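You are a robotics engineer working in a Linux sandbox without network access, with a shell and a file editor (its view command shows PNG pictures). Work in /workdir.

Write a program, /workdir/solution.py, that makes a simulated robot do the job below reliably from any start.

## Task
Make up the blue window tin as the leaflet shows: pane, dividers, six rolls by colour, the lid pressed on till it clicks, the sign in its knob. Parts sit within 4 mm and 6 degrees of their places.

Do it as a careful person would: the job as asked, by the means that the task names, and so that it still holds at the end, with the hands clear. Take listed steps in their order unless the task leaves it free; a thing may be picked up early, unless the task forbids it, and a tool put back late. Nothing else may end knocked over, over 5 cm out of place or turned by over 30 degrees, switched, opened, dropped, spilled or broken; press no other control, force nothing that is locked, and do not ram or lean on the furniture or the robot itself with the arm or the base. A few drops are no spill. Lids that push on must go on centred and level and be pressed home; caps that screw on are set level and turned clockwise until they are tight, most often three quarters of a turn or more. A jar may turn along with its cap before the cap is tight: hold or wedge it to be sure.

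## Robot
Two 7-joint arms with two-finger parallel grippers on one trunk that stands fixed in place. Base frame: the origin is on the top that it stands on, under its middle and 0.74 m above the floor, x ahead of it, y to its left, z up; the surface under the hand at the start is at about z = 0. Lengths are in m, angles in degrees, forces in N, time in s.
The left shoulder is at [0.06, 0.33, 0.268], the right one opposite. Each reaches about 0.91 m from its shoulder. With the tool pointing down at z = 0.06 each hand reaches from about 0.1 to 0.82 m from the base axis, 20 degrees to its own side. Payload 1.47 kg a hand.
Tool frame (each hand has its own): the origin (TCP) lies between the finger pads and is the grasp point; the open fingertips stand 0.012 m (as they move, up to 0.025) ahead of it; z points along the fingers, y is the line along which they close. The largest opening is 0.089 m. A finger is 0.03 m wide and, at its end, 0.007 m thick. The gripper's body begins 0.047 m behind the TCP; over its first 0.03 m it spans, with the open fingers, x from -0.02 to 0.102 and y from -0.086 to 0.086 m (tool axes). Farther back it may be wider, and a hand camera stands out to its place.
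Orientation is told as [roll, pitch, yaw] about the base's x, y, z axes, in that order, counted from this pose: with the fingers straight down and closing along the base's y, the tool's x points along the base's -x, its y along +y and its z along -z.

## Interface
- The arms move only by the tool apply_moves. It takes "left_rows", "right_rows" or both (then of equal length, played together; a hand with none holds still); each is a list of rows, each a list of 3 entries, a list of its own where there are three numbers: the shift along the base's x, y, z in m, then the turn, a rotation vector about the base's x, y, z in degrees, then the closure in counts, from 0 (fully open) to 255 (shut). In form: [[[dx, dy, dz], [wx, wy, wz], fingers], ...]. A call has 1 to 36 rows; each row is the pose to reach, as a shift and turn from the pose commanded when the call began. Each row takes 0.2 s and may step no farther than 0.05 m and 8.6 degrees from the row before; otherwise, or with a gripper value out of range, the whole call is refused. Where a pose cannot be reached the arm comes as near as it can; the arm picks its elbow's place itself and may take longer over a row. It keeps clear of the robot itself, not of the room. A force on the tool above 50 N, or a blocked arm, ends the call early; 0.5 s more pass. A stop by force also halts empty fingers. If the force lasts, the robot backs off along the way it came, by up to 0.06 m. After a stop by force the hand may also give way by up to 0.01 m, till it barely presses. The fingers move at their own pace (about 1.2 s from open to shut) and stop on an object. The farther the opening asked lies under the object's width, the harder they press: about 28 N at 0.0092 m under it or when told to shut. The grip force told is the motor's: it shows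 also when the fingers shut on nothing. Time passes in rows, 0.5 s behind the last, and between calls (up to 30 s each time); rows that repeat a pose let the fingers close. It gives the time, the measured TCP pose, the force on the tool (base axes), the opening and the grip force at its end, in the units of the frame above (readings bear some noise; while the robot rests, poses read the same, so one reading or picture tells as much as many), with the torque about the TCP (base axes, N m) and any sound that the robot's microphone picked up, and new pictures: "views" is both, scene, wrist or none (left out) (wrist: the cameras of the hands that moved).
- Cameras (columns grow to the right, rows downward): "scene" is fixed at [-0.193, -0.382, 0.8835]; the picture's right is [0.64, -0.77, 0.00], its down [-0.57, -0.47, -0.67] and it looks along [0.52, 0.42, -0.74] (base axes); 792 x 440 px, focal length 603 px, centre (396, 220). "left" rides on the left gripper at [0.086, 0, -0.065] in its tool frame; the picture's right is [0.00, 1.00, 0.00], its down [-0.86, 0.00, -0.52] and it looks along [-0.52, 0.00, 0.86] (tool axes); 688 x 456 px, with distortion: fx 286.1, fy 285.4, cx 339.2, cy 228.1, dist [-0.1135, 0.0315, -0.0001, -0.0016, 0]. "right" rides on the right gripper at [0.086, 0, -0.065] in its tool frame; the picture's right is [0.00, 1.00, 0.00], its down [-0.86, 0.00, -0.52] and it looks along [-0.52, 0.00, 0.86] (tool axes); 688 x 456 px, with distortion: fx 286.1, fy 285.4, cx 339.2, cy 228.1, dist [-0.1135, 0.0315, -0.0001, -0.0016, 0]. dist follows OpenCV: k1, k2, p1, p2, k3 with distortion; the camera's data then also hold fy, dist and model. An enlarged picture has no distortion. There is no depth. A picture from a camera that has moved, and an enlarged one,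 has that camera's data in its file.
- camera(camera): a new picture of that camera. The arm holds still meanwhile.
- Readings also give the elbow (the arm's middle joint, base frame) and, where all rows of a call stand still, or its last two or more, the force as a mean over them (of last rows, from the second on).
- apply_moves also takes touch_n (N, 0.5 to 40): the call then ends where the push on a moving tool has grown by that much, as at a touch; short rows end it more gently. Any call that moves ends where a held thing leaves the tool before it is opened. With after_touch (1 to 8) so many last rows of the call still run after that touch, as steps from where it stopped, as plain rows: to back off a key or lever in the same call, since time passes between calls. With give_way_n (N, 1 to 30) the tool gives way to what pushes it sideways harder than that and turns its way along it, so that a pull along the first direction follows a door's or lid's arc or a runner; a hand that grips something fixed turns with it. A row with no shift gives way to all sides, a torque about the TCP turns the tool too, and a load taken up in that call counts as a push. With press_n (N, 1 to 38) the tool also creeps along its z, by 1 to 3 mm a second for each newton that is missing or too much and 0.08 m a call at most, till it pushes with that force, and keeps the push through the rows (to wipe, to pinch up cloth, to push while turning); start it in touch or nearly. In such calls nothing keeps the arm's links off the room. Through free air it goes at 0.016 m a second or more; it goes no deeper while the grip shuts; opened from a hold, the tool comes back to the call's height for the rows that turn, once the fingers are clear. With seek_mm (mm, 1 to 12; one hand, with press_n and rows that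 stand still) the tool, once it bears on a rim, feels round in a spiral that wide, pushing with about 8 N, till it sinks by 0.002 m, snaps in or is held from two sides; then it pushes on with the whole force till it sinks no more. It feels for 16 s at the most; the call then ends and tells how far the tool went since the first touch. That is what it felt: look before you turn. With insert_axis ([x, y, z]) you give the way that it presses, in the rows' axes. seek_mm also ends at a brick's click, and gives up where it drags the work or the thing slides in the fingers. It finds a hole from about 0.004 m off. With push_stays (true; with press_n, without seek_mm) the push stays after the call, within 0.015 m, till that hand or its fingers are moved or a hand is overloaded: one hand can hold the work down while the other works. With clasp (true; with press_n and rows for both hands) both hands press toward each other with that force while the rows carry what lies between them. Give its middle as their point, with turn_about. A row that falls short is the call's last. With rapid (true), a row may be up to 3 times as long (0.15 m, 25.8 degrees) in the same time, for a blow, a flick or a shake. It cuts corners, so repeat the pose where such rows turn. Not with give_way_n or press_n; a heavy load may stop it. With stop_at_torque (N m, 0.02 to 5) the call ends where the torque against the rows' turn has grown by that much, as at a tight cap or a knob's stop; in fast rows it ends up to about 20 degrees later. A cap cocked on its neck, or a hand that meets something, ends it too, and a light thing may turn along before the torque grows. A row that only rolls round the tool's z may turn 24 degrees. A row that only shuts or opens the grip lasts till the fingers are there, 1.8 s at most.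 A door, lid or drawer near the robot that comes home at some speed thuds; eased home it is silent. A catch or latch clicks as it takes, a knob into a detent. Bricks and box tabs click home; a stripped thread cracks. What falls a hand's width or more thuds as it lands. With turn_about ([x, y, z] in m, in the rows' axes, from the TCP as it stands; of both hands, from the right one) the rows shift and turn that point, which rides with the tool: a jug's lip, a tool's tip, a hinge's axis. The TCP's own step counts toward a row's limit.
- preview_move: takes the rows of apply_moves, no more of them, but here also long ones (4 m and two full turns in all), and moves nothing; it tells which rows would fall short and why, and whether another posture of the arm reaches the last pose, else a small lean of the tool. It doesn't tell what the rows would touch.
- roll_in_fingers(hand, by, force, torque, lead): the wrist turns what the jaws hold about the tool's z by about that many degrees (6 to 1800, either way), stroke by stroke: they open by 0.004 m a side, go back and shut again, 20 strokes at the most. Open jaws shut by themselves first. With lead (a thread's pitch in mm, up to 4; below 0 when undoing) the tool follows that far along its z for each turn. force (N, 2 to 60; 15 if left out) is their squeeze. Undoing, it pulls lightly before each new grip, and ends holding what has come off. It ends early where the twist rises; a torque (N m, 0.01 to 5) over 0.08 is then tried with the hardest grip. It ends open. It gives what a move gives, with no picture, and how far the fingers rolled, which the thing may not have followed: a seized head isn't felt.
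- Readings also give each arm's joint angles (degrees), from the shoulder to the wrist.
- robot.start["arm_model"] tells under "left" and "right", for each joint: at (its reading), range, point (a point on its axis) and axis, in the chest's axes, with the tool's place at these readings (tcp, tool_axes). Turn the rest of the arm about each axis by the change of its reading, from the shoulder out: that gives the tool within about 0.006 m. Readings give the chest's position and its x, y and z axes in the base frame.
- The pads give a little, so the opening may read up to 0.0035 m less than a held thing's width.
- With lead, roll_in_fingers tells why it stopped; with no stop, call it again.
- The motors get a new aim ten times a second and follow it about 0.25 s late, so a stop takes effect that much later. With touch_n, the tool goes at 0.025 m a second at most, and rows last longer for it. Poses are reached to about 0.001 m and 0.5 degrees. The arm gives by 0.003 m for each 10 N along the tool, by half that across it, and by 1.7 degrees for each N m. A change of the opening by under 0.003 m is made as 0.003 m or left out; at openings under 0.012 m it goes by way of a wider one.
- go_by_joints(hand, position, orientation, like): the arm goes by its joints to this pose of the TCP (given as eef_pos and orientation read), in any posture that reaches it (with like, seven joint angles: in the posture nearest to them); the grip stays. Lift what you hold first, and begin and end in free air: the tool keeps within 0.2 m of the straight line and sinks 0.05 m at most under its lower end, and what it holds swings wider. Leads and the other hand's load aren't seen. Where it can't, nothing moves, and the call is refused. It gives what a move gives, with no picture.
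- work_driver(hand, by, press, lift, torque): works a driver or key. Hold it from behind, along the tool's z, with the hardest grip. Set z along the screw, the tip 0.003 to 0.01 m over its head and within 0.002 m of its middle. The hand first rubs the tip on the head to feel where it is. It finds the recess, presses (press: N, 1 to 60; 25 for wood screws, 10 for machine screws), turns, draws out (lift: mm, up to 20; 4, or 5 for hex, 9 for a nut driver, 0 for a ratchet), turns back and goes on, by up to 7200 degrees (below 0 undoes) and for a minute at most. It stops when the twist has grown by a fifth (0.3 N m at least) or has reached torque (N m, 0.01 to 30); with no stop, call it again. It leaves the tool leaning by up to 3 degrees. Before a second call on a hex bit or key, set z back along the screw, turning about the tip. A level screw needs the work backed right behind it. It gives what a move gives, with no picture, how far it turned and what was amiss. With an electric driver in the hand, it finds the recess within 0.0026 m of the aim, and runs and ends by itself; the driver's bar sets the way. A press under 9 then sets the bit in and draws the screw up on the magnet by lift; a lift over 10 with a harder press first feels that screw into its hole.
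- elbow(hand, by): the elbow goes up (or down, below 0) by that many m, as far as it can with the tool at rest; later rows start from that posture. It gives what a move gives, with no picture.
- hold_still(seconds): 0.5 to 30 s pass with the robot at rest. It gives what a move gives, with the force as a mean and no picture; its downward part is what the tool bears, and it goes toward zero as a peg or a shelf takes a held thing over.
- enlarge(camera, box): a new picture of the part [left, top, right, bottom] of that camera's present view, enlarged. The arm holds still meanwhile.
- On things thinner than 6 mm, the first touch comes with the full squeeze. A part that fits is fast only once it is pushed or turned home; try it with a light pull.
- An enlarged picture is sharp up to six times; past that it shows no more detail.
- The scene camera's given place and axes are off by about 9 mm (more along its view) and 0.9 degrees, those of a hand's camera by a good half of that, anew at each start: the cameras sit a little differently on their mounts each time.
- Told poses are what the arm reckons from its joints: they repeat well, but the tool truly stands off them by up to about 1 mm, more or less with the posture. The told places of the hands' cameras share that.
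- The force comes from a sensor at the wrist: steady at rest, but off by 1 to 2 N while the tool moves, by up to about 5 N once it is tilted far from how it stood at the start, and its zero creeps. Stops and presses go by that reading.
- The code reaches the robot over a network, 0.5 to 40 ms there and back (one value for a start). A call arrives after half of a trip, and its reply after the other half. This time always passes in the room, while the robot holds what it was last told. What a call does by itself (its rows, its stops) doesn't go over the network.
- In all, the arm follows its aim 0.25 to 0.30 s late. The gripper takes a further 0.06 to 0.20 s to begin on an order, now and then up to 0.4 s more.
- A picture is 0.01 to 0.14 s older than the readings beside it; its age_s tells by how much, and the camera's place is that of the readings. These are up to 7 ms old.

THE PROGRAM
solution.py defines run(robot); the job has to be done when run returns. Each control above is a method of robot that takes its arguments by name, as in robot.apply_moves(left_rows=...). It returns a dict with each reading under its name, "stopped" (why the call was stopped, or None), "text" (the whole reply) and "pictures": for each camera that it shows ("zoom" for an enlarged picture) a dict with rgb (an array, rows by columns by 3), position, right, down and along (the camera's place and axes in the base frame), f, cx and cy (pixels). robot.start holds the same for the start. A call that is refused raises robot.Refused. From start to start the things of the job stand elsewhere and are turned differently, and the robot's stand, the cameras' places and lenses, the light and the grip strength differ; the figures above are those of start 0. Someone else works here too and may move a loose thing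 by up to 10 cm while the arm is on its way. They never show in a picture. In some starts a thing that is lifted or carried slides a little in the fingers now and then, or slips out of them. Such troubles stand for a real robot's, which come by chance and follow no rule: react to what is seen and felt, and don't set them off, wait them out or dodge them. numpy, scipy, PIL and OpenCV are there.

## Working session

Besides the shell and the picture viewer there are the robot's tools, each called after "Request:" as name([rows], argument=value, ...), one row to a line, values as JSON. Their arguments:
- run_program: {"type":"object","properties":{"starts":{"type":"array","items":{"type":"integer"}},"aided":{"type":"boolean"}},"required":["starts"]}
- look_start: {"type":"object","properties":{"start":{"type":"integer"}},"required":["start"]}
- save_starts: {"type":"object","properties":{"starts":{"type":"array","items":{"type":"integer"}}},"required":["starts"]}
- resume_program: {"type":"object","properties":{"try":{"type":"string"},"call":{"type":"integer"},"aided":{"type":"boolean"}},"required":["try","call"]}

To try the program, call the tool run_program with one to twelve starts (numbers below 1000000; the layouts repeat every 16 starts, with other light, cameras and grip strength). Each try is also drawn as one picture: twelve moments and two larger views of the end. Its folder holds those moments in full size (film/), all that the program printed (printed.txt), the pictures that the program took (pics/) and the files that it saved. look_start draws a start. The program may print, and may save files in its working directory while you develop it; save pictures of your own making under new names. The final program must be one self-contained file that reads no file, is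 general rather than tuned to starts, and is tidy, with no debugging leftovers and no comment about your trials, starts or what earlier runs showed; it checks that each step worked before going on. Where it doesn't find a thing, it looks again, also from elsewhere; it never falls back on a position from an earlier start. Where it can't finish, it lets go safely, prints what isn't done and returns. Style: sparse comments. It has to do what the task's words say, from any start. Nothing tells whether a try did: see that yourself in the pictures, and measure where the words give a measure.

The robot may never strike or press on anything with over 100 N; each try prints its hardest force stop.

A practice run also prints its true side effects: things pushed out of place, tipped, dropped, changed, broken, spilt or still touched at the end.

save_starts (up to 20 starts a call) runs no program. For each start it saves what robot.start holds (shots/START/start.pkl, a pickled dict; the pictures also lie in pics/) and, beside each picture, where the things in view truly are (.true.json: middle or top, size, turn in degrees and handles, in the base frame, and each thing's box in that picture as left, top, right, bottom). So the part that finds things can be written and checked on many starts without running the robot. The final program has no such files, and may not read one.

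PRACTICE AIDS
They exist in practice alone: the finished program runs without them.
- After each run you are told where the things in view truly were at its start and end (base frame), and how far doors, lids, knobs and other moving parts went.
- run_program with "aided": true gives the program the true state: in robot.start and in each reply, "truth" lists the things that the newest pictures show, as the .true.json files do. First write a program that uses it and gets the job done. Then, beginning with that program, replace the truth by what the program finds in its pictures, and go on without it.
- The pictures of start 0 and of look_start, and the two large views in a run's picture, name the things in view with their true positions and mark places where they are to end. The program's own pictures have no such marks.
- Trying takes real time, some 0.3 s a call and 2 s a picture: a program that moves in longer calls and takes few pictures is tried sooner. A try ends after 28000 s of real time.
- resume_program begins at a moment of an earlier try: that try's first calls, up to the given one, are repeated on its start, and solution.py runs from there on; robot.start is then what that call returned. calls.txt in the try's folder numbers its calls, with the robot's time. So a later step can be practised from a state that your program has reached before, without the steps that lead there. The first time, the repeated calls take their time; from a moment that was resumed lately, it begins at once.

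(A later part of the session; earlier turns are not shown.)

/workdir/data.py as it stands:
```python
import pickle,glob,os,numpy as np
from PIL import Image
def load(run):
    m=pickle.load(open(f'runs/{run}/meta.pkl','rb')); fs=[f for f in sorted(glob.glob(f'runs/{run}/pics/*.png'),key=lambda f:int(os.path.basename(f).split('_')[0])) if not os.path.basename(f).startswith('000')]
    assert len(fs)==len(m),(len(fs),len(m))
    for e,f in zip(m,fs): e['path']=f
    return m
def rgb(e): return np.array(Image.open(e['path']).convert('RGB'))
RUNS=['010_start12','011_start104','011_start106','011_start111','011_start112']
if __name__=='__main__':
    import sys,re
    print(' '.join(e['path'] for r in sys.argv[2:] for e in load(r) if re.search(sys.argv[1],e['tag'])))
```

```bash
cd /workdir && wc -l main.py && sed -n 1,420p main.py
```

```text
1227 main.py
"""Makes up the blue window tin: pane, dividers, six rolls, lid and sign."""
from collections import namedtuple
from contextlib import suppress
from functools import lru_cache
from itertools import product

import cv2
import numpy as np
from scipy.spatial.transform import Rotation

UP = np.array([0.0, 0.0, 1.0])
MM = 0.001
OPEN = 0.089
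FLOOR = 0.004
CARRY = 0.24


def frame(x=0.0, y=0.0, z=0.0, roll=0.0, pitch=0.0, yaw=0.0):
    pose = np.eye(4)
    pose[:3, :3] = Rotation.from_euler("xyz", [roll, pitch, yaw], degrees=True).as_matrix()
    pose[:3, 3] = x, y, z
    return pose


def apply(pose, points):
    return np.asarray(points) @ pose[:3, :3].T + pose[:3, 3]


def unit(v):
    return v / (np.linalg.norm(v, axis=-1, keepdims=True) + 1e-12)


def heading(pose):
    return np.degrees(np.arctan2(pose[1, 0], pose[0, 0]))


def apart(a, b):
    return np.linalg.norm(a[:2, 3] - b[:2, 3])


def tilt_of(pose):
    return np.degrees(np.arccos(np.clip(pose[2, 2], -1, 1)))


def turn_between(a, b):
    return Rotation.from_matrix(b[:3, :3] @ a[:3, :3].T).as_rotvec(degrees=True)


def levelled(pose):
    return frame(*pose[:3, 3], yaw=heading(pose))


def at_height(pose, z):
    return frame(z=z - pose[2, 3]) @ pose


def upward(axis):
    """The most upward direction square to the axis."""
    return unit(UP - axis[2] * axis)


def axes_at(point, x, z):
    pose = frame(*point)
    pose[:3, :3] = np.transpose([x, np.cross(z, x), z])
    return pose


inverse = np.linalg.inv
DOWN = frame(pitch=180)

# Weights of log red, green and blue that are higher on a thing than beside it.
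BLUE = (-1.0, 0.0, 1.0)
BRIGHT = (0.33, 0.33, 0.33)
DARK = (-0.33, -0.33, -0.33)
TAN = (0.8, 0.2, -0.5)
YELLOW = (0.0, 1.0, -1.0)
GLASS = (-3.0, 1.7, 1.5)
PINK = (0.6, -1.0, 0.4)
GREEN = (-0.5, 1.0, -0.5)
TINTS = {"white": BRIGHT, "pink": PINK, "green": GREEN}


class Boxes:
    """A thing made of boxes, each (x0, x1, y0, y1, z0, z1) in mm."""

    def __init__(self, boxes, tint, step=7, bevel=0.0, above=-np.inf):
        self.tint, self.bevel = tint, bevel * MM
        boxes = np.array(boxes, float).reshape(-1, 3, 2) * MM
        self.low, self.high = boxes.min(2), boxes.max(2)
        samples, axes = [], np.eye(3)
        for low, high in zip(self.low, self.high):
            for k, s, t in product(range(3), (-1, 1), (-1, 1)):
                if high[k] > low[k]:
                    a, b = s * axes[k - 1], t * axes[k - 2]
                    count = max(3, round((high[k] - low[k]) / (step * MM)))
                    for u in np.arange(1, count + 1) / (count + 1):
                        point = low + (high - low) * ((a + b > 0) + u * axes[k])
                        samples.append((point, axes[k], a, b))
        self.samples = np.array([s for s in samples if s[0][2] > above * MM]).transpose(1, 0, 2)

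    def outline(self, eye):
        """Points of the silhouette, with its direction and the way out of it."""
        points, along, a, b = self.samples
        sight = eye - points
        out = unit(np.cross(along, sight))
        out *= np.sign((out * (a + b)).sum(1))[:, None]
        ray = (points + 0.5 * MM * out - eye)[:, None] + 1e-12
        t = np.stack([(self.low - eye) / ray, (self.high - eye) / ray])
        backed = (t.min(0).max(2) <= t.max(0).min(2)).any(1)
        keep = ((a * sight).sum(1) * (b * sight).sum(1) < 0) & ~backed
        points = points - self.bevel * np.minimum((out * a).sum(1), (out * b).sum(1))[:, None] * out
        return points[keep], along[keep], out[keep]

    def distance(self, points):
        d = np.maximum(self.low - points[:, None], points[:, None] - self.high)
        return (np.linalg.norm(np.maximum(d, 0), axis=2) + np.minimum(d.max(2), 0)).min(1)


class Cylinder:
    """A cracker roll about its middle, with its axis along z. The crackers show inside a clear film."""
    radius, half, film = 0.0235, 0.0472, 0.0016
    ring = np.array([(np.cos(a), np.sin(a), 0) for a in np.arange(40) * np.pi / 20])

    def __init__(self, tint):
        self.tint = tint

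    def outline(self, eye):
        facing, parts = self.ring @ eye > self.radius, []
        for side in (-1, 1):
            on_end = side * eye[2] > self.half
            rim = self.ring[facing != on_end]
            parts.append((self.radius * rim + side * self.half * UP, np.cross(UP, rim), rim if on_end else side * UP + 0 * rim))
            if np.linalg.norm(eye[:2]) > 2 * self.radius:
                a = np.arctan2(eye[1], eye[0]) + side * np.arccos(self.radius / np.linalg.norm(eye[:2]))
                out = np.tile([np.cos(a), np.sin(a), 0], (20, 1))
                parts.append((self.radius * out + np.linspace(-0.045, 0.045, 20)[:, None] * UP, UP + 0 * out, out))
        return map(np.concatenate, zip(*parts))

    def distance(self, points):
        d = np.stack([np.hypot(points[:, 0], points[:, 1]) - self.radius, abs(points[:, 2]) - self.half], 1)
        return np.linalg.norm(np.maximum(d, 0), axis=1) + np.minimum(d.max(1), 0) - self.film


class RollEnd(Cylinder):
    """The rim and the hole of a roll's upper end."""

    def outline(self, eye):
        out = np.r_[self.ring, self.ring[::2]]
        radius = np.repeat([0.0243, 0.0082], [40, 20])[:, None]
        return radius * out + 0.0468 * UP, np.cross(UP, out), out


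def face(length, width, z, tint, step=7):
    return Boxes([(-length / 2, length / 2, -width / 2, width / 2, z, z)], tint, step)


def mirrored(*boxes):
    return [(side * x0, side * x1, *rest) for x0, x1, *rest in boxes for side in (-1, 1)]


TIN = Boxes([(-111.5, 111.5, -76.5, 76.5, 0, 20), (-111.5, 111.5, 73.5, 76.5, 0, 90), (-114.7, 114.7, 76.5, 79.7, 74.5, 78)]
            + mirrored((108.5, 111.5, -76.5, 76.5, 0, 90), (111.5, 114.7, -76.5, 76.5, 74.5, 78),
                       (77.3, 111.5, -76.5, -73.5, 0, 90), (78, 92, -73.5, -65.7, 0, 86)), BLUE, bevel=0.9)
ROLL_END = RollEnd(None)


def fingertips(width):
    return 0.025 - 0.013 * (width / 0.089) ** 2.3


def finger(width, side):
    """Points on the hull of one finger and its links, in the tool frame; the first six are on its end."""
    tip = fingertips(width)
    knots = np.array([(-0.077, 0.02, 0.045), (-0.047, 0.02, 0.042), (-0.02, 0.016, 0.018), (tip - 0.01, 0.015, 0.013), (tip, 0.015, 0.007)])
    levels = np.transpose([np.interp(np.linspace(tip, -0.077, 11), knots[:, 0], values) for values in knots.T])
    return np.array([(x, side * (width / 2 + y), z) for z, half, thick in levels for x in (-half, 0, half) for y in (0, thick)])


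class View:
    """One picture. The mount is its camera's error (m, degrees), shared with the hand that refines it."""

    def __init__(self, picture, mount, tool, width):
        self.picture, self.mount, self.cache = picture, mount, {}
        self.told = np.eye(4)
        self.told[:3, :3] = Rotation.from_matrix(np.array([picture[k] for k in ("right", "down", "along")]).T).as_matrix()
        self.told[:3, 3] = picture["position"]
        self.log = np.log(picture["rgb"].astype(np.float32) + 15)
        self.free = np.ones(self.log.shape[:2], np.uint8)
        for side in (-1, 1):
            hull = finger(width, side)
            hull = apply(tool, hull[hull[:, 2] > -0.05])
            hull = cv2.convexHull(self.project(hull).clip(-5000, 5000).astype(np.int32))
            cv2.fillConvexPoly(self.free, hull, 0)
        self.free[[0, 1, -2, -1]] = self.free[:, [0, 1, -2, -1]] = 0

    def camera(self, change=0):
        return self.told @ frame(*(self.mount + change))

    def project(self, points, change=0):
        p = self.picture
        v = apply(inverse(self.camera(change)), points)
        depth = np.maximum(v[..., 2], 0.5 * np.hypot(v[..., 0], v[..., 1]) + 1e-6)
        x, y = v[..., 0] / depth, v[..., 1] / depth
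        k1, k2, p1, p2, k3 = p.get("dist", np.zeros(5))
        r = x * x + y * y
        x, y = x * k + 2 * p1 * x * y + p2 * (r + 2 * x * x), y * k + p1 * (r + 2 * y * y) + 2 * p2 * x * y
        return np.stack([p["cx"] + p["f"] * x, p["cy"] + p.get("fy", p["f"]) * y], -1).astype(np.float32) - 0.5

    def sees(self, uv):
        return sample(self.free, uv, cv2.INTER_NEAREST, cv2.BORDER_CONSTANT) > 0

    def edges(self, tint, blur):
        key = tint, round(float(blur) * 2) / 2
        if key not in self.cache:
            self.cache = {old: field for old, field in self.cache.items() if old[0] == tint}
            self.cache[key] = edge_field(self.log, tint, max(key[1], 0.8))
        return self.cache[key]

    def outline(self, shape, pose):
        """The shape's visible outline: its points, their pixels and the normals in the picture."""
        points, along, out = shape.outline((inverse(pose) @ self.camera())[:3, 3])
        uv, ahead, outside = self.project(apply(pose, [points, points + MM * along, points + MM * out]))
        normal = unit(ahead - uv)[:, ::-1] * np.float32([1, -1])
        normal *= np.sign((normal * (outside - uv)).sum(1))[:, None]
        seen = self.sees(uv)
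        return points[seen], uv[seen], normal[seen]

    def flow(self, points, pose, with_mount=False):
        """How the pixels shift with the pose's six values (and with the mount's)."""
        steps = np.diag([MM, MM, MM, 0.3, 0.3, 0.3])
        moved = [self.project(apply(pose @ frame(*s), points)) for s in steps]
        if with_mount:
            moved += [self.project(apply(pose, points), s) for s in steps]
        size = np.resize(steps.sum(0), len(moved))
        return (np.array(moved) - self.project(apply(pose, points))) / size[:, None, None]


def sample(image, uv, mode=cv2.INTER_LINEAR, border=cv2.BORDER_REPLICATE):
    if not uv.size:
        return np.zeros(uv.shape[:-1] + image.shape[2:], image.dtype)
    grid = uv.astype(np.float32).reshape(-1, uv.shape[-2], 2)
    return cv2.remap(image, grid, None, mode, borderMode=border).reshape(uv.shape[:-1] + image.shape[2:])


def edge_field(log, tint, blur, knee=0.12):
    """Edge vectors of length below one: downhill in the tint, or at doubled angles if there is none."""
    weights = np.float32([tint] if tint else [BRIGHT, BLUE, PINK])
    smooth = cv2.GaussianBlur(log @ weights.T, (0, 0), blur).reshape(*log.shape[:2], -1)
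    dy, dx = np.gradient(smooth, axis=(0, 1))
    g = -(dx + 1j * dy) * np.float32(2.5 * np.hypot(blur, 1))
    g = g[..., 0] / (abs(g[..., 0]) + 2 * knee) if tint else (g * g).sum(2) / ((abs(g) ** 2).sum(2) + knee ** 2)
    return np.dstack([g.real, g.imag]).astype(np.float32)


def directions(normal, tint):
    x, y = normal.T
    return normal if tint else np.stack([x * x - y * y, 2 * x * y], 1)


def search(views, shape, pose, spread, rounds=4, tries=1500):
    """The pose within the spread (m, degrees) whose outline lies best on edges."""
    spread, random = np.array(spread, float), np.random.default_rng(0)
    for _ in range(rounds):
        steps = random.uniform(-1, 1, (tries, 6)) * spread
        steps[0], score = 0, np.zeros(tries)
        for view in views:
            points, uv, normal = view.outline(shape, pose)
            if len(points):
                shift = np.tensordot(steps, view.flow(points, pose), 1)
                field = view.edges(shape.tint, min(np.abs(shift[:50]).mean() / 4, 3))
                found = sample(field, uv + shift, cv2.INTER_NEAREST, cv2.BORDER_CONSTANT)
                score += found.reshape(tries, -1) @ directions(normal, shape.tint).ravel()
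        pose = pose @ frame(*steps[score.argmax()])
        spread = spread * 0.45
    return pose


def match(view, shape, pose, window):
    """For each point of the outline: the offset of the edge nearby, in pixels, and its strength."""
    points, uv, normal = view.outline(shape, pose)
    offsets = np.arange(-window - 1, window + 1.1, 0.5)
    line = uv[:, None] + offsets[:, None] * normal[:, None]
    profile = (sample(view.edges(shape.tint, 1), line) * directions(normal, shape.tint)[:, None]).sum(2) * view.sees(line)
    peak = (profile[:, 1:-1] > profile[:, :-2]) & (profile[:, 1:-1] >= profile[:, 2:])
    best = (peak * profile[:, 1:-1] * np.exp(-0.5 * (offsets[1:-1] / window) ** 2)).argmax(1)
    rows = np.arange(len(points))
    a, b, c = (profile[rows, best + k] for k in range(3))
    offset = offsets[best + 1] + 0.25 * (a - c) / np.minimum(a - 2 * b + c, -1e-6) * peak[rows, best]
    return points, normal, offset, np.maximum(b, 0) * peak[rows, best]


def refine(views, shape, pose, spread, windows=(4, 3, 2, 2), mount=None):
    """Least squares on the outline's edges; given the views' mount, that is refined as well."""
    scale = np.array(spread, float) if mount is None else np.r_[spread, [5 * MM] * 3, [0.6] * 3]
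    for window in windows:
        slopes, offsets, strengths = [], [], []
        for view in views:
            points, normal, offset, strength = match(view, shape, pose, window)
            slopes.append((view.flow(points, pose, mount is not None) * normal).sum(2).T * scale)
            offsets.append(offset)
            strengths.append(strength)
        slope, offset, strength = map(np.concatenate, (slopes, offsets, strengths))
        prior = np.zeros(len(scale)) if mount is None else np.r_[np.zeros(6), mount / scale[6:]]
        step = np.zeros(len(scale))
        for width in np.geomspace(window, window / 3, 5):
            weighted = slope.T * strength ** 2 / (1 + ((offset - slope @ step) / width) ** 2) ** 2
            step = np.linalg.solve(weighted @ slope + 2 * np.eye(len(scale)), weighted @ offset - 2 * prior)
        pose = pose @ frame(*(step * scale)[:6])
        if mount is not None:
            mount += (step * scale)[6:]
    return pose


def support(views, shape, pose, window=2):
    """The share of the visible outline that lies on edges."""
    hits = []
    for view in views:
        _, _, offset, strength = match(view, shape, pose, window)
        hits += list(np.clip(strength / 0.4, 0, 1) * (abs(offset) < 0.75 * window))
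    return sum(hits) / max(len(hits), 20)


def fit(views, shape, pose, spread):
    pose = refine(views, shape, search(views, shape, pose, spread), spread)
    return pose, support(views, shape, pose)


CELL = 0.003
GRID = np.stack(np.meshgrid(np.arange(0.03, 0.69, CELL), np.arange(-0.69, 0.75, CELL), 0), -1)[:, :, 0]


def edges_from_above(views, level, tint, blur):
    """The mean edge field of the views, laid on the grid at that height."""
    field, seen = 0, 0
    for view in views:
        uv = view.project(GRID + level * UP)
        free = cv2.erode(view.sees(uv).astype(np.float32), np.ones((5, 5)))[..., None]
        field += edge_field(sample(cv2.blur(view.log, (2, 2)), uv), tint, blur) * free
        seen += free
    return field / np.maximum(seen, 2)


def sweep(views, shape, rest, level, turns, count, avoid=(), blur=1.5):
    """Likely places on the table of a shape in that resting pose, by its outline at one level; best first."""
    points, _, out = shape.outline(apply(inverse(rest), 10 * UP))
    points, out = apply(rest, points), out @ rest[:3, :3].T
    points, out = (a[abs(points[:, 2] - level) < 0.03] for a in (points, out))
    field = edges_from_above(views, level, shape.tint, blur)
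    reach = int(np.linalg.norm(points[:, :2], axis=1).max() / CELL) + 2
    scores = []
    for turn in turns:
        kernel = np.zeros((2 * reach + 1, 2 * reach + 1, 2), np.float32)
        columns, rows = (np.round(apply(frame(yaw=turn), points)[:, :2] / CELL).astype(int) + reach).T
        np.add.at(kernel, (rows, columns), directions(unit(apply(frame(yaw=turn), out)[:, :2]), shape.tint) / len(points))
        scores.append(sum(cv2.filter2D(field[..., k], -1, kernel[..., k], borderType=cv2.BORDER_CONSTANT) for k in (0, 1)))
    best, score, found = np.argmax(scores, 0), np.max(scores, 0), []
    for thing in avoid:
        score[thing.distance(GRID.reshape(-1, 3) + 0.02 * UP).reshape(score.shape) < 0.018] = -1
    for _ in range(count):
        at = np.unravel_index(score.argmax(), score.shape)
        found.append(frame(*GRID[at], yaw=turns[best[at]]) @ rest)
        score[np.linalg.norm(GRID - GRID[at], axis=2) < 0.035] = -1
    return found


def best_fit(views, shape, guesses, spread):
    return max((fit(views, shape, pose, spread) for pose in guesses), key=lambda found: found[1], default=(None, 0))


def colour_of(views, pose):
    ring, values = Cylinder.ring[::4], []
    for view in views:
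        eye = (inverse(pose) @ view.camera())[:3, 3]
        if abs(unit(eye)[2]) > 0.7:
            points = 0.017 * ring + np.sign(eye[2]) * Cylinder.half * UP
        else:
            points = Cylinder.radius * unit(eye * [1, 1, 0]) + np.r_[-0.04:-0.015:5j, 0.015:0.04:5j][:, None] * UP
        uv = view.project(apply(pose, points))
        values += list(sample(view.log, uv)[view.sees(uv)] @ GREEN)
    green = np.median(values or [0])
    return "green" if green > 0.22 else "pink" if green < -0.22 else "white"


def crinkles(view, pose):
    """How rough a roll's end is along its radii: the open end is crinkled, the folded one smooth."""
    points = np.arange(0.005, 0.0215, MM)[:, None, None] * Cylinder.ring + Cylinder.half * UP
    shade = sample(cv2.GaussianBlur(view.log @ np.float32(BRIGHT), (0, 0), 1.5), view.project(apply(pose, points)))
    return np.median(abs(np.diff(shade, axis=0)))


def upside_down(views, plate, pose):
    """Whether a plate's slots or print show at the mirrored places instead of their own."""
    inner = np.array(list(product(np.linspace(-0.45, 0.45, 9) * plate.length, [0], np.linspace(0.05, 0.95, 9) * plate.top)))
    votes = 0
    for view in views:
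        plain, own, other = (sample(view.log, view.project(apply(place, points)))
                             for place, points in ((pose, inner), (pose, plate.marks), (pose @ plate.flip, plate.marks)))
        plain = np.median(plain, 0)
        votes += abs(other - plain).sum() - abs(own - plain).sum()
    return votes > 0


class Trouble(Exception):
    """A step did not go as it should."""


class Unreachable(Trouble):
    """The arm did not get to a pose."""


class Thing:
    def __init__(self, name, shape, body=None, pose=None):
        self.name, self.shape, self.body, self.pose = name, shape, body or shape, pose

    def distance(self, points):
        return self.body.distance(apply(inverse(self.pose), points))


Grip = namedtuple("Grip", "width opening squeeze release")
```

```bash
cd /workdir && cat t22.py && cat off.py && cat devtail.py && cat droptail.py && ls
```

```text
from off import *
import main,glob,sys,itertools
class Rob: start=pickle.load(open('shots/0/start.pkl','rb'))
bf=main.best_fit; sc=[]
def best_fit(*a):
    r=bf(*a); sc.append(round(float(r[1]),2)); return r
main.best_fit=best_fit
key={'pane':'pane','long divider':'long','short divider':'short','sign':'sign'}
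for r in sorted(glob.glob('runs/01[79]*'))[int(sys.argv[1])::2]:
    R=Run(r[5:]); m=R.m
    groups=[list(g) for t,g in itertools.groupby(m,key=lambda e:e['tag']) if 'overview' in t]
    for g in groups[:1]+groups[1:][-1:]:
        R.m=g; V=R.views(''); j=Job(Rob); j.tin.pose=tin_truth(V); sc.clear(); t0=time.time()
        plates=[p for p in j.parts if isinstance(p,Plate)]; used=[]
        for p in plates:
            T=[t for t in truths(V,key[p.name]) if not any(t is u for u in used)]
            if g is not groups[0]:
                if not T or np.linalg.norm(T[0]['centre'][:2]-j.tin.pose[:2,3])<.09: p.placed=True; p.set_pose(j.seat(p),True)
                else: p.lost=T[0]['tilt']>7 or abs(T[0]['foot_top_z'][0]-.008)>.003; used.append(T[0])
        j.find_parts(V); o=[]
        for p in plates:
            if p.placed: continue
            T=truths(V,key[p.name])
            e=None if p.pose is None else min(int(1000*np.linalg.norm(apply(p.pose,p.centre)-t['centre'])) for t in T)
            o.append(f"{key[p.name]}{'*'*p.lost}={e}")
        k=truths(V,'slotted')[0]
        print(r[-3:],*o,'rack',round((heading(j.rack.pose)-k['yaw']+90)%180-90),sc[3:],'%.0fs'%(time.time()-t0),flush=True)
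import data,pickle,os,re,time
from main import *
np.set_printoptions(suppress=True,linewidth=200,precision=2)
class Run:
    def __init__(s,name):
        s.name=name; s.m=data.load(name); f=f'runs/{name}/mount.pkl'
        s.mount=pickle.load(open(f,'rb')) if os.path.exists(f) else {k:np.zeros(6) for k in ('left','right')}
    def views(s,tag,side=None):
        out=[]
        for e in s.m:
            if re.search(tag,e['tag']) and side in (None,e['side']) and e['side']!='scene':
                k=e['side']; st=e['state']; v=View(dict(e,rgb=data.rgb(e)),s.mount[k],frame(*st[k+'_eef_pos'],*st[k+'_orientation'])@DOWN,st[k+'_width']); v.e=e; out.append(v)
        return out
def truths(views,name):
    out=[]
    for v in views:
        for t in v.e['truth'] or []:
            if name in t['name'] and all(np.linalg.norm(np.subtract(t['centre'],o['centre']))>0.02 for o in out): out.append(t)
    return out
def tin_truth(views):
    t=truths(views,'window tin')[0]; return frame(*t['centre'][:2],0,yaw=t['yaw'])@frame(y=-0.0015)
def diff(a,b):
    d=inverse(a)@b; return np.r_[d[:3,3]*1000,Rotation.from_matrix(d[:3,:3]).as_rotvec(degrees=True)]
def draw(view,items,k=1):
    im=cv2.resize(view.picture['rgb'],None,fx=k,fy=k,interpolation=cv2.INTER_CUBIC)
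    for shape,pose,*col in items:
        for u in view.outline(shape,pose)[1]: cv2.circle(im,tuple(int(round(a)) for a in (u+.5)*k-.5),1,col[0] if col else (255,0,0),-1)
    return im
def sheet(ims,cols,path,sc=1):
    h=max(i.shape[0] for i in ims); w=max(i.shape[1] for i in ims); S=np.zeros((h*-(-len(ims)//cols),w*cols,3),np.uint8)
    for n,i in enumerate(ims): S[n//cols*h:n//cols*h+i.shape[0],n%cols*w:n%cols*w+i.shape[1]]=i if i.ndim==3 else i[...,None]
    cv2.imwrite(path,cv2.resize(S,None,fx=sc,fy=sc,interpolation=cv2.INTER_AREA)[...,::-1])


# ======== development logging only ========
import resource as _res, pickle as _pk, time as _time, traceback as _tb
_LOG = open('log.txt', 'w')
_S = {}
def _log(*a):
    print('%6.0f' % _S['spy'].clock, *a, file=_LOG, flush=True)
def _f(v, k=1000): return '[' + ' '.join('%.1f' % (x * k) for x in v) + ']'
def _p(p): return 'None' if p is None else _f(p[:3, 3]) + _f(Rotation.from_matrix(p[:3, :3]).as_euler('xyz', degrees=True), 1)
def _d(a, b):
    d = inverse(a) @ b
    return _f(d[:3, 3]) + _f(Rotation.from_matrix(d[:3, :3]).as_rotvec(degrees=True), 1)
class _Spy:
    def __init__(s, robot):
        s._r, s.n, s.log, s.Refused, s.last, s.tag, s.clock, s.truth, s.hide = robot, 0, [], robot.Refused, robot.start, [], 0, [], True
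        s.start = {k: v for k, v in robot.start.items() if k != 'truth'}
    def __getattr__(s, name):
        f = getattr(s._r, name)
        def call(**kw):
            s.n += 1
            try: r = f(**kw)
            except s.Refused as e:
                _log('  REFUSED #%d' % s.n, name, kw.get('hand'), np.round(kw.get('position', 0), 3), np.round(kw.get('orientation', 0)), str(e)[:200]); raise
            if 'left_eef_pos' in r: s.last = r; s.clock = r['clock']
            truth = r.pop('truth', None)
            if truth: s.truth = truth
            extra = [l for l in r['text'].split('\n') if not l.startswith(('left', 'right', 'chest', 'clock'))]
            if extra and name not in ('camera', 'enlarge'):
                k = kw.get('hand') or ('left' if 'left_rows' in kw else 'right')
                _log('  #%d' % s.n, name, k, _f(r[k + '_eef_pos']), 'F', r[k + '_wrist_force'], 'w', r[k + '_width'], ' | '.join(extra).split('; the commanded')[0].replace('the force on the tool changed by as much as was asked','touch')[:160])
            for k, p in r.get('pictures', {}).items():
                s.log.append(dict({a: b for a, b in p.items() if a != 'rgb'}, n=s.n, side=kw.get('camera', k), tag=' '.join(s.tag), truth=truth,
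                    state={a: b for a, b in s.last.items() if a.startswith(('left', 'right'))}))
            return r
        return call
def _true(thing):
    if thing.pose is None: return ''
    c = apply(thing.pose, UP * (0 if isinstance(thing, Roll) else getattr(thing, 'top', 0.09) / 2) + [0, 0.0015 * (thing.name == 'tin'), 0])
    T = [t for t in _S['spy'].truth if thing.name.replace(' roll', ' cracker').replace('tin', 'window tin') in t['name'] and 'leaflet' not in t['name']]
    if not T: return ''
    t = min(T, key=lambda t: np.linalg.norm(t['centre'] - c))
    return 'vs truth %s tilt %s' % (_f(thing.pose[:3, :3].T @ (c - t['centre'])), t['tilt'])
def _wrap(cls, name, after=None):
    f = getattr(cls, name)
    def g(self, *a, **k):
        spy = _S['spy']; label = name + ''.join(':' + x.name.replace(' ', '_') for x in a if isinstance(x, Thing)); spy.tag.append(label); _S['fits'] = []
        try:
            r = f(self, *a, **k)
            if after: _log(label, '#%d' % spy.n, after(self, r, *a))
            return r
        except Trouble as e:
            if not getattr(e, 'told', 0): e.told = 1; _log('TROUBLE #%d' % spy.n, label, e, _S['fits'][-3:])
            raise
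        finally: spy.tag.pop()
    setattr(cls, name, g)
_support = support
def support(*a, **k):
    r = _support(*a, **k); _S['fits'].append(round(float(r), 2)); return r
_crinkles = crinkles
def crinkles(*a):
    r = _crinkles(*a); _log('   crinkles %.4f' % r, _S['fits'][-1:]); return r
_wrap(Job, 'overview'); _wrap(Job, 'recover', lambda j, r: '')
_wrap(Job, 'calibrate', lambda j, r, h, g: (h.side, _S['fits'], _f(h.mount[:3]), _f(h.mount[3:], 1), _p(j.tin.pose), _true(j.tin)))
_wrap(Job, 'find_parts', lambda j, r, v: ' '.join('%s %s %s' % (t.name, _p(t.pose), _true(t)) for t in j.parts if t.lost and not t.placed) + ' ' + 'missing: ' + ','.join(t.name for t in [j.leaflet] + j.parts if t.pose is None))
_wrap(Job, 'inspect', lambda j, r, h, p: ' '.join(map(str, (h.side, _S['fits'], _p(p.pose), _true(p)))))
_wrap(Job, 'review', lambda j, r, h, *a: ' '.join(map(str, (h.side, _p(j.tin.pose), _true(j.tin)))))
_wrap(Job, 'check', lambda j, r, v, p, t: ' '.join(map(str, (p.placed, _S['fits'], p.pose is not None and _d(j.seat(p), p.pose), _true(p)))))
_wrap(Job, 'pick', lambda j, r, h, p, g: ' '.join(map(str, (h.side, _S['fits'], 'tilt %.0f' % tilt_of(h.pose @ DOWN), h.width))))
_wrap(Job, 'hand_over', lambda j, r, *a: _S['fits'])
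_wrap(Job, 'tin_in_place', lambda j, r, *a: (r, _S['fits']))
_wrap(Job, 'lower', lambda j, r, h, seat, hold, *a: _d(seat, h.pose @ inverse(hold)))
_wrap(Job, 'roll_clear', lambda j, r, *a: ''); _wrap(Job, 'set_in'); _wrap(Job, 'press_lid')
_run = run
def run(robot):
    spy = _S['spy'] = _Spy(robot); _S['fits'] = []; jobs = []; init = Job.__init__
    def keep(j, r): init(j, r); jobs.append(j)
    Job.__init__ = keep
    try: _run(spy)
    except Exception: _log(_tb.format_exc()); raise
    finally:
        _log('END', 'mem', _res.getrusage(0).ru_maxrss // 1024, [(p.name, p.tries) for p in jobs[0].parts if p.tries != 1 or not p.placed])
        _pk.dump(spy.log, open('meta.pkl', 'wb')); _pk.dump({h.side: h.mount for h in jobs[0].hands}, open('mount.pkl', 'wb'))

def _work(self):
    rnd = np.random.default_rng(int(abs(self.hands[0].pose[:3, 3].sum()) * 1e5))
    self.begin()
    R, L = self.hands
    self.shorts.sort(key=lambda p: apart(p.pose, self.long.pose))
    chosen = rnd.integers(4)
    for k, part in enumerate([self.pane, self.long, *self.shorts, self.sign]):
        if part.pose is None or chosen < k < 4: continue
        for attempt in range(4):
            try:
                self.inspect(L, part)
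                _, hold, pose = self.plan(part, [L])
                self.pick(L, part, hold, pose)
                if k < chosen:
                    x, y = ((self.tin.pose[0, 3] + 0.21, self.tin.pose[1, 3]), (0.25, self.rack.pose[1, 3] + 0.22), (0.48, self.rack.pose[1, 3] + 0.22))[k]
                    L.travel(frame(x, y, 0.17, yaw=180 + rnd.uniform(-30, 30)) @ DOWN)
                else:
                    L.move(frame(*rnd.normal(0, 0.0025, 2), rnd.uniform(-0.07, 0)) @ L.aim)
                L.load = None; L.grip(0.012); L.stay(8)
                p = at_height(L.pose, 0.02)[:3, 3]
                _S['spy'].tag.append('fallen:%d:%d' % (k, attempt)); self.around(L, p, 0.25); _S['spy'].tag.pop()
                t = min([t for t in _S['spy'].truth if part.name in t['name']], key=lambda t: np.linalg.norm(t['centre'] - p))
                _log('DROP', k, 'rack' if k >= chosen else 'table', part.name, _f(apply(inverse(part.pose), t['centre'])), t['tilt'], t['foot_top_z'], round((t['yaw'] - heading(part.pose) + 90) % 180 - 90))
                if t['tilt'] > 5: part.pose = None; break
            except (Trouble, ValueError) as e:
                self.recover(); part.pose = None; break
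    for k in rnd.permutation(6)[:2]:
        part = self.rolls[k]
        try:
            self.inspect(R, part)
            _, hold, pose = self.plan(part, [R])
            self.pick(R, part, hold, pose)
            R.load = None; R.grip(0.056); R.stay(30)
            R.look()
        except (Trouble, TypeError): self.recover()
    _S['spy'].tag.append('last'); self.overview()
Job.work = _work
build.py
cal1.npy
data.py
dev.py
devtail.py
droptail.py
fit1.npy
geo.py
lib0.py
log.txt
main.py
main_v1.py
main_v2.py
mont.py
off.py
p1_vision.py
pic.py
pics
proto.py
proto2.py
proto3.py
runs
shots
solution.py
start0
sumlog.py
t1.py
t10.py
t11.py
t12.py
t13.py
t14.py
t15.py
t16.py
t17.py
t18.py
t19.py
t2.py
t20.py
t21.py
t22.py
t3.py
t4.py
t5.py
t6.py
t7.py
t8.py
t9.py
v
```

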